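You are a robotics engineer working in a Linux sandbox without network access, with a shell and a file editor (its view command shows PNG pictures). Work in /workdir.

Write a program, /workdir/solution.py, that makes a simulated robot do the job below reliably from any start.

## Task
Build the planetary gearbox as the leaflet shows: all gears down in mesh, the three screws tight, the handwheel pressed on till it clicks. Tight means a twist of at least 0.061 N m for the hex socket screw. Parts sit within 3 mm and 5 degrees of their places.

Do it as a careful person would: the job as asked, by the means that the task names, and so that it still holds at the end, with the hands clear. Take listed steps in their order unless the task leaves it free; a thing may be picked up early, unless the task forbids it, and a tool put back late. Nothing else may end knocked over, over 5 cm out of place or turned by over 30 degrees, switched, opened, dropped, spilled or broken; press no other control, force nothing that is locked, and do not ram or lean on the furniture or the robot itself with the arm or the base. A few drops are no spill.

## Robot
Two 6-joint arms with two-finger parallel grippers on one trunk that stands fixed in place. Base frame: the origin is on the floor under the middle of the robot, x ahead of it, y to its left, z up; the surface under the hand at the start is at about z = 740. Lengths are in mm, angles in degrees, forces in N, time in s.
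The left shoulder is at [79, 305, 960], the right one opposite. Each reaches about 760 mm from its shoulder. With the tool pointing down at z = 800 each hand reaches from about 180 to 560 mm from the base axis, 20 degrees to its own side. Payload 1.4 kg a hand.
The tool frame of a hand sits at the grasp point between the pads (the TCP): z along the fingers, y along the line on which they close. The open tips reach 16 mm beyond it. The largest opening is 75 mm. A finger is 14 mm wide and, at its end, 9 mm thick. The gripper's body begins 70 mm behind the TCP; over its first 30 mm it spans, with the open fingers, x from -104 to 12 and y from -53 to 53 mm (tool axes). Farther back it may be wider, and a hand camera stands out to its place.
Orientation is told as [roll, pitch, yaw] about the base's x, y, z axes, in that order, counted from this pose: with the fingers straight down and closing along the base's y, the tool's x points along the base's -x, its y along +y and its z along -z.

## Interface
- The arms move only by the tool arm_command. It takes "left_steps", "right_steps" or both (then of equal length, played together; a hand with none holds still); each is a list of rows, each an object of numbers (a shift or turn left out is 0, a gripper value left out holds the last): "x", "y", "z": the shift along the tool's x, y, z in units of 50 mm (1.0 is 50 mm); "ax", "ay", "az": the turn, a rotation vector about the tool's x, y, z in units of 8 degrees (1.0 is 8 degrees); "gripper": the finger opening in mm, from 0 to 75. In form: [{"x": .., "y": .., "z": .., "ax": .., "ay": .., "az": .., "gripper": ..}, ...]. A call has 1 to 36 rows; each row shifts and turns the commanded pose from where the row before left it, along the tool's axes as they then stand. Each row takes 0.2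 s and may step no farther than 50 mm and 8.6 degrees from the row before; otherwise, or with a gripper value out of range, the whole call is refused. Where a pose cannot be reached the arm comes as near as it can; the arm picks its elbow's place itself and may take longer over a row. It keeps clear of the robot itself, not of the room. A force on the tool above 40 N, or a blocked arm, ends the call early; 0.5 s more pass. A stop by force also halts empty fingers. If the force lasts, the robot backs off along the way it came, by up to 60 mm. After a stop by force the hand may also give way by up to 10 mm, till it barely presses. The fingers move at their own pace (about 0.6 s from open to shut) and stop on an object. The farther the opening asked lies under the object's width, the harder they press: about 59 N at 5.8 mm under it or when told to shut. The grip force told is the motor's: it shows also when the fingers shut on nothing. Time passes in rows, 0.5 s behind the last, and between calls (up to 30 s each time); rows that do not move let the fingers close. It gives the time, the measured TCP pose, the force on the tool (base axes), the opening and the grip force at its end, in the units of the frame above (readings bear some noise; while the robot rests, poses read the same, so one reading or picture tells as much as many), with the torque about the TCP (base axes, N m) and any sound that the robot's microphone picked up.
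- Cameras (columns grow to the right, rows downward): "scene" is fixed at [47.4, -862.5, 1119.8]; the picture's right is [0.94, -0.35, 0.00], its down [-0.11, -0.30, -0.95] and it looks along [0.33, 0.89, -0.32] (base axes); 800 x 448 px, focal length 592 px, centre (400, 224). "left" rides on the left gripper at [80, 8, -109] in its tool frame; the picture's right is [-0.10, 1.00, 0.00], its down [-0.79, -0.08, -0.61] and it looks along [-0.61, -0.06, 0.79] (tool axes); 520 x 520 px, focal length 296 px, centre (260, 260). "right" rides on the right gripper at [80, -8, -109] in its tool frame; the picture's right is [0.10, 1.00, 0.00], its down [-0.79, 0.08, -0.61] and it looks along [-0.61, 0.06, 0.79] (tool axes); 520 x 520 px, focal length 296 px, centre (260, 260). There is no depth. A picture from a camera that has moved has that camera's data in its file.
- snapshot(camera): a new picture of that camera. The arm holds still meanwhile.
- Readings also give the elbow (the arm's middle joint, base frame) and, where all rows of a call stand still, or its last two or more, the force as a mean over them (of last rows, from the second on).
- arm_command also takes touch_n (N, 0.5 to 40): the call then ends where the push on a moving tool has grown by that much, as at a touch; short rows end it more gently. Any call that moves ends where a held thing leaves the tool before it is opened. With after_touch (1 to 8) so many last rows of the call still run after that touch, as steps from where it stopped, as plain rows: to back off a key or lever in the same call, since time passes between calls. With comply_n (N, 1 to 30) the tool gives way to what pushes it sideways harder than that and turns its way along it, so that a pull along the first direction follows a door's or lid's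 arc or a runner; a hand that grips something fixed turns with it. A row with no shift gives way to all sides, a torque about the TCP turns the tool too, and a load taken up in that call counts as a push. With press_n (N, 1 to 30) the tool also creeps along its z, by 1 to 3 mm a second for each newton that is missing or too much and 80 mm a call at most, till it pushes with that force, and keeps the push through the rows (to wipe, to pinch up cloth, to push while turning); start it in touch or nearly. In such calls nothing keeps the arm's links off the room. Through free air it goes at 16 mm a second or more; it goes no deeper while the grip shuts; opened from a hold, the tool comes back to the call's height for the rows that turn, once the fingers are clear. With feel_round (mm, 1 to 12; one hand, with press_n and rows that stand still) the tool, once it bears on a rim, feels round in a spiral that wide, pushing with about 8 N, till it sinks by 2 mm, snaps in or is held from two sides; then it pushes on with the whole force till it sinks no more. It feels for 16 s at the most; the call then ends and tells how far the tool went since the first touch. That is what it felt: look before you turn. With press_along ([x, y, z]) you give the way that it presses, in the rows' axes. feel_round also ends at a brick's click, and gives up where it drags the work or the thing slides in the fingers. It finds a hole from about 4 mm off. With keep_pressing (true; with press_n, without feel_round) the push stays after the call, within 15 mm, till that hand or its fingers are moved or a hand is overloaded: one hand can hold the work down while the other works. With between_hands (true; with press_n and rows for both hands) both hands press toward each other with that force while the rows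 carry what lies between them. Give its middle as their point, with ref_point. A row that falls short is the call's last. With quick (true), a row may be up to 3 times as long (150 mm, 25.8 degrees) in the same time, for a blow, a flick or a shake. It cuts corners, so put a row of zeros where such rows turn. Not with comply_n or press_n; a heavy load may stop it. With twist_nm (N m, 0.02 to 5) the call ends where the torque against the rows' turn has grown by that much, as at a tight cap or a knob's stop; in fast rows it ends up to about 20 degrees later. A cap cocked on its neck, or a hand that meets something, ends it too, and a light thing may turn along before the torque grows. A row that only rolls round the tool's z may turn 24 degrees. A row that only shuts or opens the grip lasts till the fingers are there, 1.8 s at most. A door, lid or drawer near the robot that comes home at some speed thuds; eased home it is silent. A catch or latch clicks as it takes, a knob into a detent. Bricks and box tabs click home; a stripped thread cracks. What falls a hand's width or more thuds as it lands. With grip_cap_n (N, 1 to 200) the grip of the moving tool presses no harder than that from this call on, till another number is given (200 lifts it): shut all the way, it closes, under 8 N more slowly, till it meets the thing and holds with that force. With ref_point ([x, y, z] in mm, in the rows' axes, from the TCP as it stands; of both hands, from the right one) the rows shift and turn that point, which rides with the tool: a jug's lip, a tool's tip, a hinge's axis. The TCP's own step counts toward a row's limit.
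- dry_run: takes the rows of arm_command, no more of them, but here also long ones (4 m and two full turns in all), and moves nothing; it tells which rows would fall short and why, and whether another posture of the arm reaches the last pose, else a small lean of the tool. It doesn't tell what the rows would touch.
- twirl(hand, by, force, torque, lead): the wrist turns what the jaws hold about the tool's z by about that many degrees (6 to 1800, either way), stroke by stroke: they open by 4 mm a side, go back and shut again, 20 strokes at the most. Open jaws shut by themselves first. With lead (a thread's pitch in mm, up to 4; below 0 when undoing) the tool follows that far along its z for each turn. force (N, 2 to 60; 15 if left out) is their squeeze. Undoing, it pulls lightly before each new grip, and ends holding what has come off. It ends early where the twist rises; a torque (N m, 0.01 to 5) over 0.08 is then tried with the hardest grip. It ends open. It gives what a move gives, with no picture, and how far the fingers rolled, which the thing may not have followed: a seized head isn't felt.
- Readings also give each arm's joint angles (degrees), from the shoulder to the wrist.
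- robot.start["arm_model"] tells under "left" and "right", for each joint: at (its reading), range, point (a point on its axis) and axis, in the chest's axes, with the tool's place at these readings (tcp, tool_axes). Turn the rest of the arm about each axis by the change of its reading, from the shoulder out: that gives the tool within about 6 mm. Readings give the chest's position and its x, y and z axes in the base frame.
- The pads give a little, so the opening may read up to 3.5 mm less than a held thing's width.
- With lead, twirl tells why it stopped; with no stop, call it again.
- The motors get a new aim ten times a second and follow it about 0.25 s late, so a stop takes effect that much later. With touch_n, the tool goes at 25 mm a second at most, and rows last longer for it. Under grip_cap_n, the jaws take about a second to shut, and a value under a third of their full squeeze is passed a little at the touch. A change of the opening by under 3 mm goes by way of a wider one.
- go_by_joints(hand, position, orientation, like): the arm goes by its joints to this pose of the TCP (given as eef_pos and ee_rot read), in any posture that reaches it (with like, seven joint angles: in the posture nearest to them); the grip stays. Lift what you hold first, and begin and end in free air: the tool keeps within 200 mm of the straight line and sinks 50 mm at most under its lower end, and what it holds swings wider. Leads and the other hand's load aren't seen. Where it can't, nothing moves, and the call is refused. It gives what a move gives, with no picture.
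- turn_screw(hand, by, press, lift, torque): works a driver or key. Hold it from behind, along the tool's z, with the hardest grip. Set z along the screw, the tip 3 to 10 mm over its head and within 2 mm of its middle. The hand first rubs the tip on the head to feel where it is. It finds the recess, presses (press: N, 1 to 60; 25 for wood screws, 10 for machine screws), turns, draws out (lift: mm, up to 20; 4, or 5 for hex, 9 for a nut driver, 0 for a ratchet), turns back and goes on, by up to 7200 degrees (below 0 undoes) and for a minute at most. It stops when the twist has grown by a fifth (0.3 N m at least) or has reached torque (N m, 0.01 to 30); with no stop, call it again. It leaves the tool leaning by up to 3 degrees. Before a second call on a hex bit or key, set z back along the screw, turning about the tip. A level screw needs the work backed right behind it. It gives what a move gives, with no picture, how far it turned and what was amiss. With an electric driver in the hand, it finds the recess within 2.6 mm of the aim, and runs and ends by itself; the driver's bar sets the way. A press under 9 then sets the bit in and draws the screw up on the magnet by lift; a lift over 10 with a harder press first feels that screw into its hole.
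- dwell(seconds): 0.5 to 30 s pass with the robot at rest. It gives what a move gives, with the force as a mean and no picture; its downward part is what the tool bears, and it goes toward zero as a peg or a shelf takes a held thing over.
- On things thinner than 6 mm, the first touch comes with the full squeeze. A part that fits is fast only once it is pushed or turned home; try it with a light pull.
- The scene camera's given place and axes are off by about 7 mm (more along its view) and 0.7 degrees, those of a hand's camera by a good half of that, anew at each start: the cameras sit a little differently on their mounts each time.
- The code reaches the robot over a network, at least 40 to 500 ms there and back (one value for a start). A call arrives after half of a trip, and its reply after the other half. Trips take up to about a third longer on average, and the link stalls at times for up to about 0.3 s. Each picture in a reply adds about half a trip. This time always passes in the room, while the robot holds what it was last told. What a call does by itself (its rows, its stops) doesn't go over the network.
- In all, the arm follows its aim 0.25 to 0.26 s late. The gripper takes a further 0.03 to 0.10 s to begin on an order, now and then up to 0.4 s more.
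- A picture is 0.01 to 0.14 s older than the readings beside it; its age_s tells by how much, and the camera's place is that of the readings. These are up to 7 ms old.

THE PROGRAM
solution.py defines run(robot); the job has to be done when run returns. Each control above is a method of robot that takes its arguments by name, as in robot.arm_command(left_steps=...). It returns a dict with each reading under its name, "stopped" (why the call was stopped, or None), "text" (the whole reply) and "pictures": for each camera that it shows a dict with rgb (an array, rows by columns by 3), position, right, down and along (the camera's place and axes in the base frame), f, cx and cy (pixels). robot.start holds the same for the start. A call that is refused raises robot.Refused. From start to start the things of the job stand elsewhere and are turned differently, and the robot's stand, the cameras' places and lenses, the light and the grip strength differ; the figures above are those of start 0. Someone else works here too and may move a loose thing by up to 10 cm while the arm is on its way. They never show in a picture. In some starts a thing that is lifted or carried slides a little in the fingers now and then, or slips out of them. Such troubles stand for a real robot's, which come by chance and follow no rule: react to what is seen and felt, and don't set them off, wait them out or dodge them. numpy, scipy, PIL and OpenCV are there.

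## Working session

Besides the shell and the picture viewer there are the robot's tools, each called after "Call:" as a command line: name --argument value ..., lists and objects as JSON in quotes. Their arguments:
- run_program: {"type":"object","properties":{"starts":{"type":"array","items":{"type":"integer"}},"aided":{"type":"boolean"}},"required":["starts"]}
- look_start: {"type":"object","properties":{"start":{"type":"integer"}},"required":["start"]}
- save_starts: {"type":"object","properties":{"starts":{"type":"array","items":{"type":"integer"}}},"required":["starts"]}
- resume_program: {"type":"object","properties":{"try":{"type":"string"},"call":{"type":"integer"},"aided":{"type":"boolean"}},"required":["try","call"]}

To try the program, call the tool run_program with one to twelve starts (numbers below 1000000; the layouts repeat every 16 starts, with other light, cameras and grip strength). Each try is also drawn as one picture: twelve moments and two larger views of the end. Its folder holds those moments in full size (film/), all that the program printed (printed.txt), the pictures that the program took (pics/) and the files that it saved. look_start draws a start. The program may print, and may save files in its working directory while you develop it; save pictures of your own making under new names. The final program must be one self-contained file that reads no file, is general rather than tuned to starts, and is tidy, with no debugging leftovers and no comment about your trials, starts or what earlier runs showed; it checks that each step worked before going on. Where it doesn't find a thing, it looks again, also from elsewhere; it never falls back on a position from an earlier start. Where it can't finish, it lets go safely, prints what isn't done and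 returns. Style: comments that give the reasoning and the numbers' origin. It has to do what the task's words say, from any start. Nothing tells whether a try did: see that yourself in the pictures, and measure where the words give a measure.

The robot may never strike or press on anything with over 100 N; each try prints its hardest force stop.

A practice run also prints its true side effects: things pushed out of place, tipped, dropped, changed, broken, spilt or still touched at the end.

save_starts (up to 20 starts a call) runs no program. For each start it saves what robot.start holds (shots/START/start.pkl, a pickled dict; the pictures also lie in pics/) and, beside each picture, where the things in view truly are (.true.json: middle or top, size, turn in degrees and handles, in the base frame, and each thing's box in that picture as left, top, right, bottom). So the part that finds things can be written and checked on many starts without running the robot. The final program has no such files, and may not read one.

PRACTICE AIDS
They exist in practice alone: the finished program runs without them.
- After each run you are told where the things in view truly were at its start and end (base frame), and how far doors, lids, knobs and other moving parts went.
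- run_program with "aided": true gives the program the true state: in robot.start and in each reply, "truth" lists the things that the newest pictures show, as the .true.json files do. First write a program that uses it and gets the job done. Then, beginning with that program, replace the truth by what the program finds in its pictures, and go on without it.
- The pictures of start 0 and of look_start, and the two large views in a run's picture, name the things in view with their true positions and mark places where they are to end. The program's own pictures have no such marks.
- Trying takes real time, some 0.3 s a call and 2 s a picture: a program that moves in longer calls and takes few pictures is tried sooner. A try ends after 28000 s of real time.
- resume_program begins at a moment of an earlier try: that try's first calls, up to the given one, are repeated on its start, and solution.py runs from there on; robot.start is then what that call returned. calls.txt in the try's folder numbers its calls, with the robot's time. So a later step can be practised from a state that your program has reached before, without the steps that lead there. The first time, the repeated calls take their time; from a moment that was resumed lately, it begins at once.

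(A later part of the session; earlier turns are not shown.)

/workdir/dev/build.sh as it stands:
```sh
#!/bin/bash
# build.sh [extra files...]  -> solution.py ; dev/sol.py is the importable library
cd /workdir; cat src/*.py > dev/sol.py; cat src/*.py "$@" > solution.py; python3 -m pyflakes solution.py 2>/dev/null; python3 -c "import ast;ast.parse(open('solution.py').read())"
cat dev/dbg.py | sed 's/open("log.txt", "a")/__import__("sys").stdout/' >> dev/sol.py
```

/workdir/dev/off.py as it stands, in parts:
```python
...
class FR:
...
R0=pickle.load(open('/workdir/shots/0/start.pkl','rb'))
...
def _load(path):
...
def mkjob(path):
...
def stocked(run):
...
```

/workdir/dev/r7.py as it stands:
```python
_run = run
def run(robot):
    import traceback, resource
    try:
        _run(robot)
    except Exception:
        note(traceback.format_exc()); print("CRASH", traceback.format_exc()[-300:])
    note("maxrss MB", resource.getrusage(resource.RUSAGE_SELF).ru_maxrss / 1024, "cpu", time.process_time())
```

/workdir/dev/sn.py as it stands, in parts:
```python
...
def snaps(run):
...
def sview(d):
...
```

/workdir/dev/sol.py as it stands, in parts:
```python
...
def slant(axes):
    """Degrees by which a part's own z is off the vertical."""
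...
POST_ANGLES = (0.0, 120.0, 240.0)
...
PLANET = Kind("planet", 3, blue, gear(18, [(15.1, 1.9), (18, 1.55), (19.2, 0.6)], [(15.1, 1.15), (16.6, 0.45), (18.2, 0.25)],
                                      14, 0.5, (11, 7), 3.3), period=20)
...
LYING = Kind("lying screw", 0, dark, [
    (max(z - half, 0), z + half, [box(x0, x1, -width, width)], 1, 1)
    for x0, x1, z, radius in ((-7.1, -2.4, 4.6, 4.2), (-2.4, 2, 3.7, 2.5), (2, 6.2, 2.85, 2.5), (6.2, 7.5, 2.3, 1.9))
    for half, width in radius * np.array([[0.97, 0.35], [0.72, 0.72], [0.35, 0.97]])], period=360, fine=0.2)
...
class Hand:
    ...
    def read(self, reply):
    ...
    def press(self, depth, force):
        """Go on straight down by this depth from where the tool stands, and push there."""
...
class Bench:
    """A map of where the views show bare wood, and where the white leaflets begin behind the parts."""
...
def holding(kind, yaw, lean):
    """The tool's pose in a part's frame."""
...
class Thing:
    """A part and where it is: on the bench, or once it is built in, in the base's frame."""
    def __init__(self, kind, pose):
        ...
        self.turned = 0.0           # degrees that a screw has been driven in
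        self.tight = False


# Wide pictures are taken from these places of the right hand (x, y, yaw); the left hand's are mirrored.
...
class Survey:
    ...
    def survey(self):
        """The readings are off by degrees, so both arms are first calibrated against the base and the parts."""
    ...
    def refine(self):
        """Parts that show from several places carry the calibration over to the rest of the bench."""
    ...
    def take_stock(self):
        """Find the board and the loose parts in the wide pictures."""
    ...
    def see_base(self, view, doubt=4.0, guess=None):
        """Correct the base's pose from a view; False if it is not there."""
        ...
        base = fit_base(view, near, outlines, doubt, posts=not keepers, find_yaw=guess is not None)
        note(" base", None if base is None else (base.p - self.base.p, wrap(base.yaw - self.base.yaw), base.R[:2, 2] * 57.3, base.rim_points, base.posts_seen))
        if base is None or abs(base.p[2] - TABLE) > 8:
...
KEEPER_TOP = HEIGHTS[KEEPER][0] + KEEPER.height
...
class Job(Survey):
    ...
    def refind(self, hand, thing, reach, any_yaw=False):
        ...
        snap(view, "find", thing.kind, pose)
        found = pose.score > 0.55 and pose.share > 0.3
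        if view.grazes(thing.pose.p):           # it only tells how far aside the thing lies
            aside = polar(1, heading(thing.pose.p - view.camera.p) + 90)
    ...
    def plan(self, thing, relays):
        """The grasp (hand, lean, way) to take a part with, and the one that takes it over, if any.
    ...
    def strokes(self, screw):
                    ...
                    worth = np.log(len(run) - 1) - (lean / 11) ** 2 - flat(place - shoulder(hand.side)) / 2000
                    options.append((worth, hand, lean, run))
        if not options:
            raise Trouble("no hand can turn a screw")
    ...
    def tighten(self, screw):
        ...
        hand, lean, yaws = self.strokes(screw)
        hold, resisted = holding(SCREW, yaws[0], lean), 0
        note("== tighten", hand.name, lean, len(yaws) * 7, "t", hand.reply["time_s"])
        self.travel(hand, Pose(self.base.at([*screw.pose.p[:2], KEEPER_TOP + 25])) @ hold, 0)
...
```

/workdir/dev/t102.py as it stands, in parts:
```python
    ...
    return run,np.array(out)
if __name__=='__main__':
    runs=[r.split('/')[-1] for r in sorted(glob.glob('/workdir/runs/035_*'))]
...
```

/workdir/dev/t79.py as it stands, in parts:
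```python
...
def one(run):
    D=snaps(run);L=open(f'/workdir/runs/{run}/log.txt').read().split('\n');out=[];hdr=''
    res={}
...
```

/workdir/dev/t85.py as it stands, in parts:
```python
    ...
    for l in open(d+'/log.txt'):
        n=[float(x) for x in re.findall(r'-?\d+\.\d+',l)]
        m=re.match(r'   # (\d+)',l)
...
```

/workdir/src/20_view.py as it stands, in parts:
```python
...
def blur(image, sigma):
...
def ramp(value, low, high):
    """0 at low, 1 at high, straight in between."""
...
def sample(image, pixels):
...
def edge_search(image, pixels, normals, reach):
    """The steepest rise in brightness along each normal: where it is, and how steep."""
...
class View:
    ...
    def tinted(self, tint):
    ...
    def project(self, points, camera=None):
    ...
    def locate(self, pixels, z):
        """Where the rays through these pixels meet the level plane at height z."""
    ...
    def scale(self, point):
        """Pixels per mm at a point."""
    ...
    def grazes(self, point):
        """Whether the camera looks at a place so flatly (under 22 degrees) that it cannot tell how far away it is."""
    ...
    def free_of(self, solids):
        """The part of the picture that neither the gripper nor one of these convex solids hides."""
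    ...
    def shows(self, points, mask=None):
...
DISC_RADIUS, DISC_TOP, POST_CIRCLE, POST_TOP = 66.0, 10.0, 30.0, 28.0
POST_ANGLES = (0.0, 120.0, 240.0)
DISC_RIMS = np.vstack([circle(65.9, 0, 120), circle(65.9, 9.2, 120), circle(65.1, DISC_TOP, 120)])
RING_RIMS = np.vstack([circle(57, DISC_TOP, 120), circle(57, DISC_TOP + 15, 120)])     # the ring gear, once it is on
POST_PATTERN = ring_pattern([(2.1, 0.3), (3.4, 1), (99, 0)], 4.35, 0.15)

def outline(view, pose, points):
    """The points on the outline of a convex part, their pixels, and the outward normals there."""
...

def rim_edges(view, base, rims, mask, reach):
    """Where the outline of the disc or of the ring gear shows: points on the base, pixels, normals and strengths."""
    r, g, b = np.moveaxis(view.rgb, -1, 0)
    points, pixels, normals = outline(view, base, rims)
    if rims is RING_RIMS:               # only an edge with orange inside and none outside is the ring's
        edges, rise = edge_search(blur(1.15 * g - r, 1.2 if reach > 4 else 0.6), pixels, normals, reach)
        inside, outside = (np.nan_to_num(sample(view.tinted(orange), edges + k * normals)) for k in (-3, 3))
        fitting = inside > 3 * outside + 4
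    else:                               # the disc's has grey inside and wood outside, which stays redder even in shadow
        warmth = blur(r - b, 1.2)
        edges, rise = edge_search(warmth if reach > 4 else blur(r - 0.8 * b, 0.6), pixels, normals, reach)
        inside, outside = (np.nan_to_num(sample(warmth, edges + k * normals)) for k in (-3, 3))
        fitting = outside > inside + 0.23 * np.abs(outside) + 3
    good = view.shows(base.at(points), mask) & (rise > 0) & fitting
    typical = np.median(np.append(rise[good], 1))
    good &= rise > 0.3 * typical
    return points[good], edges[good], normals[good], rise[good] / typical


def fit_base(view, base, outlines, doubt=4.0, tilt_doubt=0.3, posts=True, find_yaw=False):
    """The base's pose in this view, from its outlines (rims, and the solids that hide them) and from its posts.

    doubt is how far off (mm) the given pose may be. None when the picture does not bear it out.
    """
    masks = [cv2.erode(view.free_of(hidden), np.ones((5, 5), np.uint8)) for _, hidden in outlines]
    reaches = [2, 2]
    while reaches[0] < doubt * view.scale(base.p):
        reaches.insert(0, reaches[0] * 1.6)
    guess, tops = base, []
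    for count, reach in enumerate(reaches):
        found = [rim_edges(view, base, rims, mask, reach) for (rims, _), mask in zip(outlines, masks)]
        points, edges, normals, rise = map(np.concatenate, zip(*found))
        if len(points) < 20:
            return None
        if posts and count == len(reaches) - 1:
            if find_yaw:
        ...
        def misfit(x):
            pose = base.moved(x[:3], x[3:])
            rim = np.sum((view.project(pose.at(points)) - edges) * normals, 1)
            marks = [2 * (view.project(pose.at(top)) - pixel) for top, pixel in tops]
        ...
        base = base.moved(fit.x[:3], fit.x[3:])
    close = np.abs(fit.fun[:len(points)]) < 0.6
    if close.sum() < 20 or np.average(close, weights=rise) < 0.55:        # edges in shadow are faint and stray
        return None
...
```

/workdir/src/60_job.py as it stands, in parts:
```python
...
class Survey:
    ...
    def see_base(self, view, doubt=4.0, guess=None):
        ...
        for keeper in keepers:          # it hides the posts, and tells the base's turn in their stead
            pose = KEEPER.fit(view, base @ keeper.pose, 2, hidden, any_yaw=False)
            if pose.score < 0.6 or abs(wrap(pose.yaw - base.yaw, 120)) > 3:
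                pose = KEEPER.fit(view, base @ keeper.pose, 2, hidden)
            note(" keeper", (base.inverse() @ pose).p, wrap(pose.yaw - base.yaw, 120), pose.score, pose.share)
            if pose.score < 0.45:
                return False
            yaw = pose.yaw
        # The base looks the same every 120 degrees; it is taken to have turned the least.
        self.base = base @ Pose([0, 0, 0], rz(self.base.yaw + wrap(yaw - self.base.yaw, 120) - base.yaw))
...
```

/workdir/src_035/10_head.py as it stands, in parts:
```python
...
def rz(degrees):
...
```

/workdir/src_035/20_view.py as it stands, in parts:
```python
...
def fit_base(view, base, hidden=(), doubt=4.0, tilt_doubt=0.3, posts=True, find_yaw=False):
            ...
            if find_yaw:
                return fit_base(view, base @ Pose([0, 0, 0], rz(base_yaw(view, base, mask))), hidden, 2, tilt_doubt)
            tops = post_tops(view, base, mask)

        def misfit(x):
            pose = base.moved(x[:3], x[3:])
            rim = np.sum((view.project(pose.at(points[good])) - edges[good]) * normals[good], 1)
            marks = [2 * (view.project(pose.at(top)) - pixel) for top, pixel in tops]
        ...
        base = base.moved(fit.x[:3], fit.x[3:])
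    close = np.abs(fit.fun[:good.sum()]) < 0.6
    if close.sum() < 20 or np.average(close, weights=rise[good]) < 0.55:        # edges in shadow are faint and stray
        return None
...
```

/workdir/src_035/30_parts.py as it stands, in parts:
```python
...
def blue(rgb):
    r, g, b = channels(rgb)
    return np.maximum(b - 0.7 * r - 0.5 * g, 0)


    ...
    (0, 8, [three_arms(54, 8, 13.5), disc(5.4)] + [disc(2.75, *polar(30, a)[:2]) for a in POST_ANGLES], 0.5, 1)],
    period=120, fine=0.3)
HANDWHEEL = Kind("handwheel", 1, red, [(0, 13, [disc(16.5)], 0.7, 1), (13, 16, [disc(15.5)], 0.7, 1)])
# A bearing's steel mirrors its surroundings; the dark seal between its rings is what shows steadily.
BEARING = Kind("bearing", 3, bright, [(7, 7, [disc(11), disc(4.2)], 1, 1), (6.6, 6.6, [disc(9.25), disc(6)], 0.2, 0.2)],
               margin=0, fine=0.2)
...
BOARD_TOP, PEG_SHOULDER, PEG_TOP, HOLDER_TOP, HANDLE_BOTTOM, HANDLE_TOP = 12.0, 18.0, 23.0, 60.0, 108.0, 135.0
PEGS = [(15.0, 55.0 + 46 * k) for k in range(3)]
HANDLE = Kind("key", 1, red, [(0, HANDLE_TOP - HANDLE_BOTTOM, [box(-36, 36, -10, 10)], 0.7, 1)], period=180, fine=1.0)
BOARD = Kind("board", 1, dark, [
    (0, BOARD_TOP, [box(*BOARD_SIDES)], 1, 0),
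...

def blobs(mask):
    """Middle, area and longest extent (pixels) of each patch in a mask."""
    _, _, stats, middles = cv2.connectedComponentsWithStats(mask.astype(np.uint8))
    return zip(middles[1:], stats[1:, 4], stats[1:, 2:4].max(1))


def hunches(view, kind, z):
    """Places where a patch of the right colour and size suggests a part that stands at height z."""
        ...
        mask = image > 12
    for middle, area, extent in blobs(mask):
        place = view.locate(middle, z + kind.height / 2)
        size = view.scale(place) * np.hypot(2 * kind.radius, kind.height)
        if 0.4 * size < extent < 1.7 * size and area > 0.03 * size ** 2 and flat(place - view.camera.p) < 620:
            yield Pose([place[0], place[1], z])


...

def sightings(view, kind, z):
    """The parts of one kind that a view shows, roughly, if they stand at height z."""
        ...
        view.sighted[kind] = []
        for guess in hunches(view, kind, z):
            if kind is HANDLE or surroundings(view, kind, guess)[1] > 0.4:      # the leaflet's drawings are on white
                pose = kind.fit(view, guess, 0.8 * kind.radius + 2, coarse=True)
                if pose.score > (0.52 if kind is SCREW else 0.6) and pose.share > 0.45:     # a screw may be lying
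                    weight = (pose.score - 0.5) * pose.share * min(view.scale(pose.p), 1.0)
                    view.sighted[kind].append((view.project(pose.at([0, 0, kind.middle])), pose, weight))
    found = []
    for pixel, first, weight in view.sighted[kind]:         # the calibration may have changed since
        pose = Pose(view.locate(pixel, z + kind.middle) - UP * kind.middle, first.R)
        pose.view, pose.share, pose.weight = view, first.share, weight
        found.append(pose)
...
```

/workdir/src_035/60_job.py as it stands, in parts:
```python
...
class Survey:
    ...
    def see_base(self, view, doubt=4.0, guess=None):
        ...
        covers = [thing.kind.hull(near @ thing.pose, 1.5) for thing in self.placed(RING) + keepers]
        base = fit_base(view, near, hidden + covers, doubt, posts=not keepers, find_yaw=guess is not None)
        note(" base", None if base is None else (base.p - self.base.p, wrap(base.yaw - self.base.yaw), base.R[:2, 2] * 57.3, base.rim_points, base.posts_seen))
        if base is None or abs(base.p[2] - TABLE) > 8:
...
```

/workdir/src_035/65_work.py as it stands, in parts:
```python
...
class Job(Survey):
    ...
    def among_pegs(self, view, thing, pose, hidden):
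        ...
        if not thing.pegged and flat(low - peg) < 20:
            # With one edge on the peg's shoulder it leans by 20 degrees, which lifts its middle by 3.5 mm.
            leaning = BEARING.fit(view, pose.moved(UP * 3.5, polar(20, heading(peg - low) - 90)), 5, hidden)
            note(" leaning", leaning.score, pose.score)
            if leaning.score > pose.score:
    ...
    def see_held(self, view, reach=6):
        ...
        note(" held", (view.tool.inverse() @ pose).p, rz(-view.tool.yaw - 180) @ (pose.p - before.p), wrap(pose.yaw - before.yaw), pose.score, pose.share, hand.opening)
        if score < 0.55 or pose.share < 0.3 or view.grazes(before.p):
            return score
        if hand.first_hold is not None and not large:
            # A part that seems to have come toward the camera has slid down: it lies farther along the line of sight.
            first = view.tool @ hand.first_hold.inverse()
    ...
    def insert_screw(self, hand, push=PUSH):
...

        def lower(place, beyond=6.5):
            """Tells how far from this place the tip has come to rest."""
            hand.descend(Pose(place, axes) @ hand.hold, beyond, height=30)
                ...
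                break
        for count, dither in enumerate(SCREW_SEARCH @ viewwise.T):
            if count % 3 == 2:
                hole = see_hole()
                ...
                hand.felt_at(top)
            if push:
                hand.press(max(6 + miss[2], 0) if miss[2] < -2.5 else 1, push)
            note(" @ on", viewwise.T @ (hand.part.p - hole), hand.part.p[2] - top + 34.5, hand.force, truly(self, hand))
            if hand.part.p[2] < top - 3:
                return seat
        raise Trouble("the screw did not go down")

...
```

```bash
cd /workdir; cp src_035/20_view.py src/20_view.py; cp src_035/60_job.py src/60_job.py; python3 - <<'E'
def sub(p,pairs):
    s=open(p).read()
    for a,b in pairs:
        assert s.count(a)==1,(p,a,s.count(a))
        s=s.replace(a,b)
    open(p,'w').write(s)
s=open('src/20_view.py').read()
a=s.index('def fit_base(');b=s.index('        if posts and count == len(reaches) - 1:')
old=s[a:b]
sub('src/20_view.py',[
('''DISC_RIMS = np.vstack([circle(65.9, 0, 120), circle(65.9, 9.2, 120), circle(65.1, DISC_TOP, 120)])
''','''DISC_RIMS = np.vstack([circle(65.9, 0, 120), circle(65.9, 9.2, 120), circle(65.1, DISC_TOP, 120)])
RING_RIMS = np.vstack([circle(57, DISC_TOP, 120), circle(57, DISC_TOP + 15, 120)])     # of the ring gear, once it is on
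'''),
(old,'''def rim_edges(view, base, rims, mask, reach):
    """Where the outline of the disc or of the ring gear shows: points on the base, pixels, normals and strengths."""
    r, g, b = np.moveaxis(view.rgb, -1, 0)
    points, pixels, normals = outline(view, base, rims)
    if rims is RING_RIMS:       # only an edge with orange inside and none outside is the ring's
        edges, rise = edge_search(blur(1.15 * g - r, 1.2 if reach > 4 else 0.6), pixels, normals, reach)
        inside, outside = (np.nan_to_num(sample(view.tinted(orange), edges + k * normals)) for k in (-3, 3))
        good = inside > 3 * outside + 4
    else:                       # the disc's has grey inside and wood outside, which stays redder even in shadow
        warmth = blur(r - b, 1.2)
        edges, rise = edge_search(warmth if reach > 4 else blur(r - 0.8 * b, 0.6), pixels, normals, reach)
        inside, outside = (np.nan_to_num(sample(warmth, edges + k * normals)) for k in (-3, 3))
        good = outside > inside + 0.23 * np.abs(outside) + 3
    good &= view.shows(base.at(points), mask) & (rise > 0)
    good &= rise > 0.3 * np.median(np.append(rise[good], 0))
    return points[good], edges[good], normals[good], rise[good]


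def fit_base(view, base, hidden=(), doubt=4.0, tilt_doubt=0.3, posts=True, find_yaw=False, rims=DISC_RIMS):
    """The base's pose in this view, from its outline and from its posts.

    doubt is how far off (mm) the given pose may be. None when the picture does not bear it out.
    """
    mask = cv2.erode(view.free_of(hidden), np.ones((5, 5), np.uint8))
    reaches = [2, 2]
    while reaches[0] < doubt * view.scale(base.p):
        reaches.insert(0, reaches[0] * 1.6)
    guess, tops = base, []
    for count, reach in enumerate(reaches):
        points, edges, normals, rise = rim_edges(view, base, rims, mask, reach)
        if len(points) < 20:
            return None
'''),
('''                return fit_base(view, base @ Pose([0, 0, 0], rz(base_yaw(view, base, mask))), hidden, 2, tilt_doubt)
''','''                turned = base @ Pose([0, 0, 0], rz(base_yaw(view, base, mask)))
                return fit_base(view, turned, hidden, 2, tilt_doubt, rims=rims)
'''),
("rim = np.sum((view.project(pose.at(points[good])) - edges[good]) * normals[good], 1)","rim = np.sum((view.project(pose.at(points)) - edges) * normals, 1)"),
("close = np.abs(fit.fun[:good.sum()]) < 0.6","close = np.abs(fit.fun[:len(points)]) < 0.6"),
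("np.average(close, weights=rise[good]) < 0.55:        #","np.average(close, weights=rise) < 0.55:      #"),
])
sub('src/30_parts.py',[
('''    r, g, b = channels(rgb)
    return np.maximum(np.minimum(r, 3 * b - 2 * r), 0)
''','''    r, _, b = channels(rgb)
    return np.maximum(np.minimum(r, 3 * b - 2 * r), 0)


def pale(rgb):
    return channels(rgb).min(0)
'''),
('''    period=120, fine=0.3)
''','''    period=120, fine=0.3)
# Over the gears no wood lies behind the keeper, and its paleness tells it better in glaring light.
BUILT_KEEPER = Kind("keeper", 0, pale, KEEPER.layers, period=120, fine=0.3)
'''),
('''def blobs(mask):
    """Middle, area and longest extent (pixels) of each patch in a mask."""
    _, _, stats, middles = cv2.connectedComponentsWithStats(mask.astype(np.uint8))
    return zip(middles[1:], stats[1:, 4], stats[1:, 2:4].max(1))
''','''def blobs(mask):
    """The pixels (column, row) of each patch in a mask, specks left out."""
    _, labels, stats, _ = cv2.connectedComponentsWithStats(mask.astype(np.uint8))
    for label, (left, top, width, height, area) in enumerate(stats):
        if label and area > 2:
            yield np.argwhere(labels[top:top + height, left:left + width].T == label) + [left, top]
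'''),
('''    for middle, area, extent in blobs(mask):
        place = view.locate(middle, z + kind.height / 2)
        size = view.scale(place) * np.hypot(2 * kind.radius, kind.height)
        if 0.4 * size < extent < 1.7 * size and area > 0.03 * size ** 2 and flat(place - view.camera.p) < 620:
            yield Pose([place[0], place[1], z])
''','''    for patch in blobs(mask):
        place, extents = view.locate(patch.mean(0), z + kind.height / 2), np.ptp(patch, axis=0) + 1
        size = view.scale(place) * np.hypot(2 * kind.radius, kind.height)
        length = extents.max() / size
        if 0.4 < length < (3.3 if kind.count > 1 else 1.7) and len(patch) > 0.03 * size ** 2 and flat(place - view.camera.p) < 620:
            # Parts of one kind that lie side by side make one patch, so a long one is also tried in pieces.
            patch = patch[np.argsort(patch[:, np.argmax(extents)])]
            for count in [count for count in range(1, kind.count + 1) if count - 0.85 < length < count + 0.7]:
                for piece in np.array_split(patch, count):
                    yield Pose([*view.locate(piece.mean(0), z + kind.height / 2)[:2], z])
'''),
('''        for guess in hunches(view, kind, z):
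            if kind is HANDLE or surroundings(view, kind, guess)[1] > 0.4:      # the leaflet's drawings are on white
                pose = kind.fit(view, guess, 0.8 * kind.radius + 2, coarse=True)
                if pose.score > (0.52 if kind is SCREW else 0.6) and pose.share > 0.45:     # a screw may be lying
                    weight = (pose.score - 0.5) * pose.share * min(view.scale(pose.p), 1.0)
                    view.sighted[kind].append((view.project(pose.at([0, 0, kind.middle])), pose, weight))
    found = []
    for pixel, first, weight in view.sighted[kind]:         # the calibration may have changed since
        pose = Pose(view.locate(pixel, z + kind.middle) - UP * kind.middle, first.R)
''','''        # The leaflet's drawings are on white, not on wood.
        guesses = [guess for guess in hunches(view, kind, z) if kind is HANDLE or surroundings(view, kind, guess)[1] > 0.4]
        for pose in sorted((rough_fit(view, kind, guess) for guess in guesses), key=lambda pose: -pose.score):
            new = all(flat(pose.p - other.p) > kind.radius for _, other, _ in view.sighted[kind])
            if new and pose.score > (0.52 if kind is SCREW else 0.6) and pose.share > 0.45:     # a screw may be lying
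                weight = (pose.score - 0.5) * pose.share * min(view.scale(pose.p), 1.0)
                view.sighted[kind].append((view.project(pose.at([0, 0, kind.middle])), pose, weight))
    found = []
    for pixel, first, weight in view.sighted[kind]:         # the calibration may have changed since
        pose = Pose(view.locate(pixel, z + kind.middle) - UP * kind.middle, rz(first.yaw))
'''),
('''def sightings(view, kind, z):''','''def rough_fit(view, kind, guess):
    """The best pose near a guess; a bearing may also lean on a peg, to any side."""
    pose = kind.fit(view, guess, 0.8 * kind.radius + 2, coarse=True)
    leans = circle(PEG_LEAN, 0, 6) if kind is BEARING and 0.25 < pose.score < 0.7 else []
    others = [kind.fit(view, guess.moved(0 * UP, lean), kind.radius, coarse=True) for lean in leans]
    return max([pose] + [other for other in others if other.score > 0.65], key=lambda pose: pose.score)


def sightings(view, kind, z):'''),
('''PEGS = [(15.0, 55.0 + 46 * k) for k in range(3)]
''','''PEGS = [(15.0, 55.0 + 46 * k) for k in range(3)]
PEG_LEAN = 20.0         # degrees, of a bearing with one edge on a peg's shoulder; that lifts its middle by 3.5 mm
'''),
])
sub('src/60_job.py',[
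('''        base = fit_base(view, near, hidden + covers, doubt, posts=not keepers, find_yaw=guess is not None)
''','''        base = by_disc = fit_base(view, near, hidden + covers, doubt, posts=not keepers, find_yaw=guess is not None)
        if self.placed(RING) and (base is None or base.rim_points < 30):
            # The ring gear shows where the disc's rim does not, but it lies up to 1.5 mm off the middle.
            arms = [arm for keeper in keepers for arm in KEEPER.solids(near @ keeper.pose)]
            base = fit_base(view, near, hidden + arms, doubt + 1, posts=not keepers, find_yaw=guess is not None, rims=RING_RIMS)
            base = by_disc or base if not keepers else base or by_disc
'''),
('''            pose = KEEPER.fit(view, base @ keeper.pose, 2, hidden, any_yaw=False)
            if pose.score < 0.6 or abs(wrap(pose.yaw - base.yaw, 120)) > 3:
                pose = KEEPER.fit(view, base @ keeper.pose, 2, hidden)
''','''            pose = BUILT_KEEPER.fit(view, base @ keeper.pose, 3, hidden, any_yaw=False)
            if pose.score < 0.55 or abs(wrap(pose.yaw - base.yaw, 120)) > 3:
                pose = BUILT_KEEPER.fit(view, base @ keeper.pose, 3, hidden)
'''),
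('''            if pose.score < 0.45:
                return False
            yaw = pose.yaw
''','''            if pose.score < (0.3 if abs(wrap(pose.yaw - base.yaw, 120)) < 3 else 0.45):
                return False
            yaw = pose.yaw
            if base is not by_disc:
                base = base.moved(pose.p - base.at(keeper.pose.p))
'''),
])
sub('src/65_work.py',[
('''            # With one edge on the peg's shoulder it leans by 20 degrees, which lifts its middle by 3.5 mm.
            leaning = BEARING.fit(view, pose.moved(UP * 3.5, polar(20, heading(peg - low) - 90)), 5, hidden)
''','''            leaning = BEARING.fit(view, pose.moved(UP * 3.5, polar(PEG_LEAN, heading(peg - low) - 90)), 5, hidden)
'''),
('''        if score < 0.55 or pose.share < 0.3 or view.grazes(before.p):
            return score
        if hand.first_hold is not None and not large:
''','''        # Over the dark base, a gap between the fingers can pass for a screw: it takes a clear picture to move one far.
        leap = (kind.tint is dark and hand.first_hold is not None) * ramp(flat(pose.p - before.p), 1, 2.5)
        if score < 0.55 + 0.25 * leap or pose.share < 0.3 or view.grazes(before.p):
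            return score
        if hand.first_hold is not None and not large and kind is not SCREW:     # a screw's height is felt
'''),
('''        def lower(place, beyond=6.5):
''','''        # The hole is 6 mm deep. Near its shoulder an arm is stiff, and would push the screw askew if sent that far.
        overshoot = np.clip(flat(self.base.p - shoulder(hand.side)) / 50, 4.5, 6.5)

        def lower(place, beyond=overshoot):
'''),
('''        for count, dither in enumerate(SCREW_SEARCH @ viewwise.T):
''','''        dips = 0
        for count, dither in enumerate(SCREW_SEARCH @ viewwise.T):
'''),
('''            if push:
                hand.press(max(6 + miss[2], 0) if miss[2] < -2.5 else 1, push)
''','''            if push:
                hand.press(max(6 + miss[2], 0) if miss[2] < -2.5 else 1, push)
                if 2 < top - hand.part.p[2] < 4.5:
                    hand.press(6 + hand.part.p[2] - top, push)
'''),
('''            if hand.part.p[2] < top - 3:
                return seat
''','''            # Fingers that lean far meet the keeper when the tip is 2 mm in; from there the screw drops by itself.
            dips += not push and hand.part.p[2] < top - 1.4
            if hand.part.p[2] < top - (4 if push else 3) or dips > 1:
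                return seat
'''),
])
E
grep -n "blobs(" src/*.py; grep -n "slant" src/*.py; grep -n "def moved" -A6 src/10_head.py; grep -n "def circle" -A4 src/10_head.py; for s in 154 178 177; do grep -B12 -E "^ keeper .* 0\.3[0-9] " runs/03?_start$s/log.txt | grep -E "^==|keeper|held|built" | tail -4; done
```

```text
src/30_parts.py:258:def blobs(mask):
src/30_parts.py:279:    for patch in blobs(mask):
src/10_head.py:87:def slant(axes):
src/55_grasp.py:122:    # A lying screw is best taken by its sides, else by its ends; taken aslant, it may jump away.
src/55_grasp.py:123:    aslant = (thing.kind is LYING) * (2 * (way % 180 > 0) + 2 * (way % 90 > 0))
src/55_grasp.py:126:    return cheapest([(aslant + scraping + twist(hand, pose @ hold), pose) for pose in alike(thing.kind, thing.pose)], cost_of)
108:    def moved(self, shift, rotation=(0, 0, 0)):
109-        """Shifted, and turned about its own origin; both along the outer axes."""
110-        return Pose(self.p + shift, turn(rotation) @ self.R)
111-
112-    @property
113-    def yaw(self):
114-        return heading(self.R[:, 0])
74:def circle(radius, z=0.0, count=48):
75-    return polar(radius, np.arange(count) * 360.0 / count, z)
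76-
77-
78-def flat(vector):
   # 148 held
 held [-1.5 -0.1 18.1] [0.1 -0.0 -0.0] 0.00 0.94 0.92 32.60
 keeper [-0.1 0.4 26.5] 0.04 0.84 0.52
 keeper [-0.2 0.4 26.5] 0.21 0.31 0.96
   # 148 held
 held [-0.5 -0.1 16.7] [-0.0 -0.3 -0.0] 0.00 0.95 0.90 31.90
 keeper [-0.2 0.5 26.5] -0.06 0.84 0.48
 keeper [-0.3 0.6 26.5] 0.29 0.32 0.96
   # 143 held
 held [-0.9 -0.4 16.2] [0.0 -0.3 -0.0] 0.00 0.93 0.90 31.80
 keeper [0.2 0.2 26.5] -0.10 0.85 0.48
 keeper [0.1 0.1 26.5] -0.03 0.33 0.97
```

```bash
cd /workdir; python3 - <<'E'
def sub(p,pairs):
    s=open(p).read()
    for a,b in pairs:
        assert s.count(a)==1,(p,a,s.count(a))
        s=s.replace(a,b)
    open(p,'w').write(s)
sub('src/60_job.py',[
('''        base = by_disc = fit_base(view, near, hidden + covers, doubt, posts=not keepers, find_yaw=guess is not None)
        if self.placed(RING) and (base is None or base.rim_points < 30):
''','''        options = dict(doubt=doubt, posts=not keepers, find_yaw=guess is not None)
        base = by_disc = fit_base(view, near, hidden + covers, **options)
        if self.placed(RING) and (base is None or keepers and base.rim_points < 30):
'''),
('''            base = fit_base(view, near, hidden + arms, doubt + 1, posts=not keepers, find_yaw=guess is not None, rims=RING_RIMS)
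            base = by_disc or base if not keepers else base or by_disc
''','''            base = fit_base(view, near, hidden + arms, rims=RING_RIMS, **options) or by_disc
'''),
('base.R[:2, 2] * 57.3, base.rim_points, base.posts_seen))','base.R[:2, 2] * 57.3, base.rim_points, base.posts_seen), "RING" * (base is not by_disc))'),
])
s=open('src/10_head.py').read()
a=s.index('def slant(');b=s.index('\n\n\n',a)+3
print(s[a:b]);open('src/10_head.py','w').write(s[:a]+s[b:])
E
dev/build.sh dev/dbg.py dev/r7.py; cd dev; cat > t103.py <<'E'
from off import *
import sol,re,io,contextlib
from multiprocessing import Pool
def work(run):
    sol._log=io.StringIO();t=time.process_time()
    j=stocked(run);t=time.process_time()-t
    old=[]
    for l in open(f'/workdir/runs/{run}/log.txt'):
        if l.startswith('=='): break
        if l.startswith('stock'):
            n=[float(x) for x in re.findall(r'-?\d+\.\d+',l)];old.append((l[6:l.index('[')-1],np.array(n[:3]),n[3]))
    out=[]
    for th in j.loose:
        m=[o for o in old if flat(o[1]-th.pose.p)<6 and o[0]==th.kind.name]
        if not m: out.append(f"NEW {th.kind.name} {th.pose.p.round()} {th.pose.weight:.2f} peg{th.pegged}")
        elif th.kind in(BEARING,SCREW,LYING,PLANET): out.append(f"{th.kind.name[0]} {m[0][2]:.1f}>{th.pose.weight:.1f}{'P'*th.pegged}")
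    for o in old:
        if not any(flat(o[1]-th.pose.p)<6 and o[0]==th.kind.name for th in j.loose): out.append(f"LOST {o}")
    return f"{run} n={len(j.loose)} t={t:.0f} "+' | '.join(out)
if __name__=='__main__':
    runs=[glob.glob(f'/workdir/runs/03*_start{s}')[-1].split('/')[-1] for s in sys.argv[1:]]
    with Pool(2,maxtasksperchild=1) as p:
        for r in p.imap(work,runs): print(r,flush=True)
E
time python3 t103.py 188 184 165 187 176 177 178 180 182 189 190 201 163 167 154 159
```

```text
def slant(axes):
    """Degrees by which a part's own z is off the vertical."""
    return float(np.degrees(np.arccos(np.clip(axes[2, 2], -1, 1))))



035_start188 n=13 t=86 p 6.2>6.1 | p 2.9>2.9 | p 2.5>2.5 | NEW bearing [521. -89. 752.] 3.22 pegFalse | b 1.1>1.2 | b 1.1>1.1 | s 0.9>0.9 | s 0.8>0.8 | s 0.6>0.6
035_start184 n=13 t=79 p 3.4>3.4 | p 2.6>2.6 | p 2.5>2.5 | b 1.2>5.7 | b 4.1>4.1 | b 2.5>2.5P | s 0.9>0.9 | s 0.9>0.9 | s 0.9>0.9
031_start165 n=13 t=92 p 5.5>5.8 | p 3.9>3.9 | p 2.5>2.5 | b 4.1>4.3 | b 3.4>3.4 | b 0.4>1.6 | s 1.0>1.0 | s 0.9>0.9 | s 0.9>0.9
035_start187 n=13 t=114 p 4.2>4.2 | p 3.4>3.4 | p 1.9>1.8 | b 2.0>3.5 | b 1.6>2.5 | b 0.9>2.0 | s 0.9>0.9 | s 0.9>0.9 | s 0.9>0.9
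035_start176 n=13 t=90 p 7.6>7.5 | p 3.5>3.5 | p 2.5>2.4 | b 3.6>3.7 | b 3.3>3.3P | b 2.7>2.6 | s 0.9>0.9 | s 0.9>0.9 | s 0.9>0.9
035_start177 n=13 t=96 p 3.9>3.9 | p 3.0>3.0 | p 1.9>1.9 | b 3.3>3.3 | b 2.5>2.6P | b 1.7>1.7 | s 0.8>0.9 | s 0.8>0.8 | s 0.7>0.7
035_start178 n=13 t=86 p 4.1>4.1 | p 3.6>3.6 | p 2.8>2.8 | b 3.0>3.0 | b 1.7>2.6 | b 1.2>1.2 | s 0.9>0.9 | s 0.9>0.9 | s 0.5>0.4
035_start180 n=13 t=90 p 3.4>3.4 | p 3.0>3.0 | p 2.1>2.1 | b 2.6>2.7 | b 2.6>2.5P | b 1.7>1.7 | s 0.9>1.0 | s 0.5>0.5 | s 0.5>0.5
Still running in the background as job /tmp/bash_jobs.1000/e4628ac62c34 (pid 25685)./workdir/dev/sol.py:670: RuntimeWarning: invalid value encountered in divide
  share = wanted / shades.sum()
/workdir/dev/sol.py:670: RuntimeWarning: invalid value encountered in divide
  share = wanted / shades.sum()
/workdir/dev/sol.py:670: RuntimeWarning: invalid value encountered in divide
  share = wanted / shades.sum()
/workdir/dev/sol.py:670: RuntimeWarning: invalid value encountered in divide
  share = wanted / shades.sum()
/workdir/dev/sol.py:670: RuntimeWarning: invalid value encountered in divide
  share = wanted / shades.sum()
/workdir/dev/sol.py:670: RuntimeWarning: invalid value encountered in divide
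  share = wanted / shades.sum()
/workdir/dev/sol.py:670: RuntimeWarning: invalid value encountered in divide
  share = wanted / shades.sum()
/workdir/dev/sol.py:670: RuntimeWarning: invalid value encountered in divide
  share = wanted / shades.sum()
/workdir/dev/sol.py:670: RuntimeWarning: invalid value encountered in divide
  share = wanted / shades.sum()
```

```bash
cd /workdir; grep -h maxrss runs/035_*/log.txt | tr '\n' ';'; sed -i 's|share = wanted / shades.sum()$|share = wanted / (shades.sum() + 1e-6)|' src/30_parts.py; sleep 420; cat /tmp/bash_jobs.1000/e4628ac62c34/stdout | tail -9
```

```text
maxrss MB 218.27 cpu 417.70;maxrss MB 219.20 cpu 327.83;maxrss MB 218.26 cpu 366.72;maxrss MB 217.27 cpu 330.42;maxrss MB 216.87 cpu 743.72;maxrss MB 216.64 cpu 666.58;maxrss MB 218.36 cpu 327.20;maxrss MB 213.67 cpu 637.59;maxrss MB 219.72 cpu 336.28;maxrss MB 213.09 cpu 475.88;maxrss MB 219.47 cpu 305.23;maxrss MB 218.63 cpu 324.65;035_start178 n=13 t=86 p 4.1>4.1 | p 3.6>3.6 | p 2.8>2.8 | b 3.0>3.0 | b 1.7>2.6 | b 1.2>1.2 | s 0.9>0.9 | s 0.9>0.9 | s 0.5>0.4
035_start180 n=13 t=90 p 3.4>3.4 | p 3.0>3.0 | p 2.1>2.1 | b 2.6>2.7 | b 2.6>2.5P | b 1.7>1.7 | s 0.9>1.0 | s 0.5>0.5 | s 0.5>0.5
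035_start182 n=13 t=88 p 9.4>9.4 | p 4.3>4.3 | p 2.7>2.7 | b 4.2>4.2 | b 3.4>3.5 | b 2.4>2.4 | s 0.9>0.9 | s 0.9>0.9 | l 0.2>0.2
035_start189 n=13 t=85 p 4.8>4.8 | p 3.5>3.5 | p 2.9>2.9 | b 4.0>4.1 | b 3.7>3.7P | b 2.1>2.2 | s 1.0>1.0 | s 0.9>0.9 | s 0.4>0.4
035_start190 n=13 t=86 p 7.3>7.3 | p 4.1>4.1 | p 3.3>3.3 | b 3.5>3.5 | b 2.7>2.7P | b 2.8>2.7P | s 0.9>0.9 | s 0.9>0.9 | s 0.6>0.6
035_start201 n=13 t=82 p 4.1>4.1 | p 3.4>3.4 | p 2.2>2.2 | b 2.2>2.3P | b 1.9>1.9 | b 1.4>1.4 | s 1.0>1.0 | s 0.9>0.9 | s 0.9>0.9
031_start163 n=13 t=84 p 2.3>2.3 | p 2.2>2.2 | p 0.6>0.5 | b 3.2>3.3 | b 2.2>2.2P | b 0.9>0.9P | s 0.9>1.0 | s 0.9>0.9 | s 0.9>0.9
031_start167 n=13 t=82 p 5.0>4.9 | p 3.7>3.7 | p 3.0>3.0 | b 3.8>3.9 | b 2.2>2.4 | b 2.1>2.1P | s 1.0>1.0 | s 0.9>0.9 | s 0.9>0.9
030_start154 n=13 t=83 p 7.7>7.7 | p 6.2>6.2 | p 3.9>3.9 | b 2.5>2.4 | b 1.9>1.9P | b 1.4>1.4 | s 0.9>0.9 | s 0.9>0.9 | s 0.7>0.7
```

```bash
cd /workdir; dev/build.sh dev/dbg.py dev/r7.py; cd dev; cat > t104.py <<'E'
from off import *
import sol,io,cProfile,pstats,off
sol._log=io.StringIO()
j=mkjob('/workdir/runs/035_start188/survey.pkl')
pr=cProfile.Profile();pr.enable()
j.refine();j.bench=Bench(j.views);j.take_stock()
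pr.disable()
s=io.StringIO();pstats.Stats(pr,stream=s).sort_stats('cumtime').print_stats(22);print('\n'.join(l[:130] for l in s.getvalue().split('\n')[5:30]))
# later look with two bearings side by side
S,H,V=off._load('/workdir/runs/035_start188/look240.pkl')
for h in H.values(): h.gains=np.ones(3,np.float32)
j.views=V;j.built=[Thing(BEARING,Pose([30,0,10]))];j.take_stock()
for t in j.loose: print(t.kind.name,t.pose.p,round(t.pose.weight,2),t.pegged)
B=[t for t in j.loose if t.kind is BEARING]
sol._log=sys.stdout
for b in B:
    try: print(j.plan(b,0))
    except Trouble as e: print(e)
E
time python3 t104.py
```

```text
   ncalls  tottime  percall  cumtime  percall filename:lineno(function)
       15    0.004    0.000   74.523    4.968 /workdir/dev/sol.py:1587(seen)
      480    0.072    0.000   74.448    0.155 /workdir/dev/sol.py:833(sightings)
     2989    0.228    0.000   74.114    0.025 /workdir/dev/sol.py:687(fit)
     2997    2.910    0.001   72.064    0.024 /workdir/dev/sol.py:646(match)
1161/1048    0.013    0.000   58.392    0.056 {built-in method builtins.sorted}
     1269    0.007    0.000   58.375    0.046 /workdir/dev/sol.py:839(<genexpr>)
     1013    0.054    0.000   58.369    0.058 /workdir/dev/sol.py:825(rough_fit)
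        1    0.004    0.004   55.121   55.121 /workdir/dev/sol.py:1577(refine)
        1    0.002    0.002   45.670   45.670 /workdir/dev/sol.py:1590(take_stock)
    25170    0.119    0.000   39.374    0.002 /workdir/dev/sol.py:660(total)
    25170   39.255    0.002   39.255    0.002 {matchTemplate}
       12    0.001    0.000   19.021    1.585 /workdir/dev/sol.py:1624(judged)
       12    0.013    0.001   18.988    1.582 /workdir/dev/sol.py:870(judge_screw)
      240    0.031    0.000   16.122    0.067 /workdir/dev/sol.py:875(trial)
     4195    7.923    0.002   16.021    0.004 /workdir/dev/sol.py:630(draw)
      822    0.035    0.000   13.014    0.016 /workdir/dev/sol.py:235(tinted)
     6090    0.520    0.000   10.332    0.002 /workdir/dev/sol.py:286(from_above)
     1559    0.171    0.000    8.711    0.006 /workdir/dev/sol.py:817(surroundings)
        1    0.008    0.008    8.132    8.132 /workdir/dev/sol.py:1647(find_board)
     1766    0.481    0.000    8.100    0.005 /workdir/dev/sol.py:787(hunches)
      854    1.304    0.002    4.680    0.005 /workdir/dev/sol.py:550(channels)
    22778    4.497    0.000    4.523    0.000 /workdir/dev/sol.py:251(project)


ring gear [419.49 334.18 740.  ] 3.23 False
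keeper [557.91 111.04 740.  ] 3.73 False
planet [589.12   2.72 740.  ] 2.95 False
planet [540.22 332.64 740.  ] 2.22 False
planet [573.66 243.86 740.  ] 2.16 False
handwheel [ 359.81 -123.01  740.  ] 5.4 False
sun gear [448.61 190.71 740.  ] 4.47 False
bearing [499.25 -99.51 752.  ] 1.29 False
bearing [521.82 -87.93 752.  ] 1.2 False
screw [534.6    8.56 740.  ] 0.88 False
screw [ 452.08 -185.13  740.  ] 0.77 False
screw [ 441.21 -145.54  740.  ] 0.69 False
== bearing [499.3 -99.5 752.0] direct right 7 0.00 0.07 0.51 0.08 t 0.00
((<sol.Hand object at 0x7fedc1ce9160>, 7, 0.0), None)
== bearing [521.8 -87.9 752.0] direct right 14 1.35 0.07 3.38 1.63 t 0.00
((<sol.Hand object at 0x7fedc1ce9160>, 14, 0.0), None)
real	2m54.068s
user	2m27.696s
sys	0m2.186s
```

```bash
cd /workdir; for s in 184 187; do n=$(grep -n "not where it was" runs/035_start$s/log.txt | head -1 | cut -d: -f1); sed -n "$((n-12)),$((n+30))p" runs/035_start$s/log.txt | grep -vE "judged|stock (ring|keeper|planet|handw|sun|screw)|^ base|board" | cut -c1-120 | head -24; echo; done; grep -E "^(==|!!)|  head" runs/035_start176/log.txt | cut -c1-110 | tail -12; grep -h "^!!" runs/03[015]_*/log.txt | sort | uniq -c | sort -rn
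```

```text
 held [-0.2 -0.3 16.6] [0.1 -0.1 -0.0] 0.00 0.72 0.76 20.10
 @ trial [-1.1 1.0 32.2 0.2 0.2 -0.2] [0.3 0.6 0.3 -0.4 0.0 0.0]
 @ in [-0.3 -0.5 22.9 0.1 0.3 -0.2] [-0.3 -0.9 1.2] aside [0.0 0.0 0.0] -0.50 0 0.40
 @ on [-0.5 0.2 11.1 0.1 0.4 0.2] [-0.9 -0.5 10.1]
   # 9 after
 built bearing [-0.0 0.3 -0.0] 0.00 0.71 1.00
== bearing [342.2 -321.3 752.0] direct right -7 0.18 2.22 2.39 0.18 t 199.00
 pegs 50.76 51.25 0.58 False
 refind bearing [-11.7 -7.1 0.0] 0.00 0.16 1.00 False
   # 10 find
!! trouble the bearing is not where it was
 spot [4.6 2.2 -0.9] 1.00
stock bearing [347.5 -246.6 752.0] 2.23 0.00
stock bearing [380.6 -341.1 758.0] 1.84 0.00
== bearing [347.5 -246.6 752.0] direct right -7 0.48 2.08 2.56 0.06 t 264.50
 pegs 35.17 37.44 0.63 False
 refind bearing [-2.1 -0.1 0.0] 0.00 0.89 1.00 False

   # 6 after
 built bearing [-0.6 0.2 0.0] 0.00 0.68 1.00
== bearing [529.6 -118.5 752.0] direct right 0 0.71 0.02 0.80 0.39 t 157.00
 pegs 18.39 21.02 0.53 False
 leaning 0.56 0.88
 refind bearing [2.6 -3.9 0.0] 0.00 0.88 1.00 False
   # 7 find
 touch [1.6 -0.2 -2.7] [0.2 -0.3 -0.1] [3.5 1.0 5.4] 11.29 0
 pegs 17.67 21.74 0.47 False
 leaning 0.36 0.55
 refind bearing [1.5 -1.6 0.0] 0.00 0.55 1.00 False
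   # 8 find
!! trouble the bearing is not where it was
 spot [-4.5 1.5 -1.0] 1.00
stock bearing [492.4 -200.3 752.0] 0.61 0.00
stock bearing [533.1 -121.8 752.0] 0.37 0.00
== bearing [492.4 -200.3 752.0] direct right 0 2.55 0.02 2.63 1.05 t 227.20
 pegs 31.44 30.49 0.58 False
 refind bearing [5.8 -6.9 0.0] 0.00 0.89 0.52 False

== ring gear [314.3 167.8 740.0] direct left 7 0.00 1.26 1.26 0.09 t 487.20
== keeper [465.1 37.3 740.0] direct left 7 0.13 0.48 1.06 0.21 t 585.20
== screw [439.6 -144.1 740.0] direct right 0 0.00 0.00 0.00 0.00 t 667.00
== screw [461.5 120.8 740.0] direct left 0 0.00 0.00 0.38 0.00 t 724.40
== screw [303.3 -413.5 740.0] direct right -7 0.00 0.92 0.93 0.00 t 782.00
== tighten right 0 182 t 841.60
  head -0.14
== tighten left 0 168 t 790.20
  head -0.10
== tighten right -7 28 t 1114.20
  head 0.18
== handwheel [292.5 -270.6 740.0] direct right 0 0.00 0.53 0.69 0.00 t 2627.40
     16 !! trouble the base is not where it was
     10 !! trouble a bearing was not found
      6 !! trouble the screw did not go down
      6 !! trouble no hand reaches the seat of the bearing
      5 !! trouble the fingers did not get hold of a screw's head
      4 !! trouble the lying screw is not where it was
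      4 !! trouble the bearing is not where it was
      3 !! trouble the screw is not where it was
      3 !! trouble no hand can take the lying screw
      2 !! trouble the lying screw is not in the fingers
      2 !! trouble the bearing is not in the fingers
      2 !! trouble stopped in row 1 (right hand): the force on the tool passed its limit at 40 N (the readings are from after the stop); the commanded pose is now the measured one
      2 !! trouble a screw was not found
      1 !! trouble the sun gear is not where it was
      1 !! trouble the screw is not in the fingers
      1 !! trouble the ring gear did not go down
      1 !! trouble the planet is not where it was
      1 !! trouble the keeper did not go down
      1 !! trouble the bearing did not go down
      1 !! trouble stopped in row 2 (right hand): the held thing left the tool; the commanded pose is now the measured one
      1 !! trouble stopped in row 1 (right hand): the held thing left the tool; the commanded pose is now the measured one
      1 !! trouble stopped in row 1 (left hand): the held thing left the tool; the commanded pose is now the measured one
      1 !! trouble a screw is not in its hole
```

```bash
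cd /workdir; python3 - <<'E'
def sub(p,pairs):
    s=open(p).read()
    for a,b in pairs:
        assert s.count(a)==1,(p,a,s.count(a))
        s=s.replace(a,b)
    open(p,'w').write(s)
sub('src/60_job.py',[('''        self.tight = False
''','''        self.tight = False
        self.tried = []             # the hands and leans with which it was turned before
''')])
sub('src/65_work.py',[
('''        found = pose.score > 0.55 and pose.share > 0.3
''','''        found = pose.score > (0.45 if thing.kind is BEARING else 0.55) and pose.share > 0.3     # steel may glare
'''),
('''                    options.append((worth, hand, lean, run))
''','''                    options.append((worth - 0.3 * screw.tried.count((hand, lean)), hand, lean, run))
'''),
('''        hold, resisted = holding(SCREW, yaws[0], lean), 0
''','''        screw.tried.append((hand, lean))        # should this fail, another way is likelier to work
        hold, resisted = holding(SCREW, yaws[0], lean), 0
'''),
])
E
dev/build.sh dev/dbg.py dev/r7.py; cat dev/mock.py | head -50; cd dev; cat > t105.py <<'E'
from sn import *
import sol
# see_base on the views that failed
for run,idx in (('035_start187',(106,107,110)),('035_start184',(157,159,164)),('035_start182',(107,112,126))):
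    D=snaps(run)
    for i in idx:
        d=D[i];v=sview(d);P=Pose(*d['pose'])
        c=[Pose(P.p-P.R@polar(30,a,KEEPER_TOP-10),P.R) for a in POST_ANGLES]
        near=max(c,key=lambda b:np.nan_to_num(sample(v.tinted(orange),v.project(b.at(circle(54,25,40))))).mean())
        j=Job(FR(R0));j.base=near;j.built=[Thing(RING,Pose([0,0,10])),Thing(KEEPER,Pose([0,0,26.5]))]
        print(run,i,j.see_base(v,5),j.base.p-near.p)
E
python3 t105.py
```

```text
"""Smoke test: a robot that follows exactly, but cannot go below a floor; pictures are a fixed one."""
from off import *
import sol, copy
class Mock:
    class Refused(Exception): pass
    def __init__(s):
        s.start=R0;s.r={k:v for k,v in R0.items() if k!='pictures'};s.r.update(stopped=None,text='');s.floor=0;s.width=0
        s.P={h:Pose(R0[h+'_eef_pos'],Rotation.from_euler('xyz',R0[h+'_ee_rot'],degrees=True).as_matrix()@DOWN) for h in('left','right')}
    def out(s,h):
        p=s.P[h];s.r=dict(s.r);s.r[h+'_eef_pos']=[*p.p[:2],max(p.p[2],s.floor)];s.r[h+'_ee_rot']=Rotation.from_matrix(p.R@DOWN).as_euler('xyz',degrees=True);return s.r
    def arm_command(s,left_steps=None,right_steps=None,**o):
        h='left' if left_steps else 'right'
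        for r in left_steps or right_steps:
            s.P[h]=s.P[h]@Pose(50*np.array([r[k] for k in 'xyz']),turn([8*r[k] for k in('ax','ay','az')]))
            if 'gripper' in r: s.r[h+'_opening']=max(r['gripper'],s.width)
        return s.out(h)
    def go_by_joints(s,hand,position,orientation,like):
        s.P[hand]=Pose(position,Rotation.from_euler('xyz',orientation,degrees=True).as_matrix()@DOWN);return s.out(hand)
    def snapshot(s,camera):
        p=dict(R0['pictures'][camera]);c=Pose(s.r[camera+'_eef_pos'],s.P[camera].R)@camera_mount(1 if camera=='right' else -1)
        p.update(position=c.p,right=c.R[:,0],down=c.R[:,1],along=c.R[:,2]);return dict(s.r,pictures={camera:p})
def setup():
    j0=stocked('030_start145');m=Mock();j=Job(m);j.base,j.board,j.bench,j.area,j.loose=j0.base,j0.board,j0.bench,j0.area,j0.loose
    j.see_base=lambda *a,**k:True
    return j,m
def grab(j,m,kind,lean=0,real=None):
    h=j.hands[0];t=next(t for t in j.loose if t.kind is (real or kind));t.kind=kind
    h.thing,h.hold,h.first_hold=t,holding(kind,GRIPS[kind].ways[0],lean),None;m.width=GRIPS[kind].width-1;h.set_grip(0);return h
if __name__=='__main__':
    import traceback
    exec(open('/workdir/dev/r7.py').read().split('_truth = ')[0],sol.__dict__);sol.truly=lambda *a:''
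    j,m=setup()
    for kind,lean,floor,f in [(RING,0,0,j.insert),(RING,0,782,j.insert),(KEEPER,0,0,j.insert),(SCREW,0,0,j.insert_screw),(SCREW,0,801,j.insert_screw),(LYING,45,0,j.insert_lying)]:
        print('-----',kind.name,floor);m.floor=floor
        h=grab(j,m,kind,lean,SCREW if kind is LYING else None)
        try: print(f(h).p)
        except Trouble as t: print('trouble',t)
        j.let_go(h)
    j.empty_hands();j.withdraw()
 base [1.9 4.1 -2.2] -0.00 [0.1 -0.1] 40 0 
 keeper [-0.4 -0.6 26.5] 0.03 0.78 0.93
035_start187 106 True [ 1.93  4.14 -2.22]
 base [-0.3 0.2 0.0] -0.00 [0.1 -0.2] 49 0 
 keeper [-0.4 -0.3 26.5] -0.18 0.77 0.89
035_start187 107 True [-0.3   0.2   0.03]
 base [-0.1 0.2 0.3] -0.00 [0.0 -0.2] 52 0 
 keeper [-0.2 -0.2 26.5] -0.17 0.69 0.96
035_start187 110 True [-0.07  0.22  0.3 ]
 base [-1.5 -1.3 1.5] 0.00 [0.1 -0.2] 46 0 RING
 keeper [1.3 -0.7 26.5] -0.03 0.71 0.57
035_start184 157 True [-1.66  0.22  1.5 ]
 base [0.1 -1.1 0.5] -0.00 [0.2 -0.1] 37 0 RING
 keeper [1.6 -0.4 26.5] -0.09 0.70 0.56
035_start184 159 True [-0.46  0.43  0.46]
 base [-0.7 -1.0 0.6] 0.00 [0.1 -0.1] 40 0 RING
 keeper [1.4 -0.8 26.5] -0.14 0.71 0.57
035_start184 164 True [-0.72  0.63  0.6 ]
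 base [-0.6 -0.8 1.8] -0.00 [0.1 0.1] 61 0 RING
 keeper [0.0 -0.4 26.5] -0.47 0.76 0.59
035_start182 107 True [-0.11 -0.79  1.77]
 base [-0.3 0.3 0.2] 0.00 [0.1 -0.0] 32 0 
 keeper [-0.4 -0.2 26.5] -0.21 0.74 0.57
035_start182 112 True [-0.31  0.28  0.23]
 base [-0.6 -0.3 1.1] 0.00 [0.1 -0.0] 61 0 RING
 keeper [0.1 -0.8 26.5] -0.18 0.75 0.55
035_start182 126 True [ 0.13 -0.27  1.07]
```

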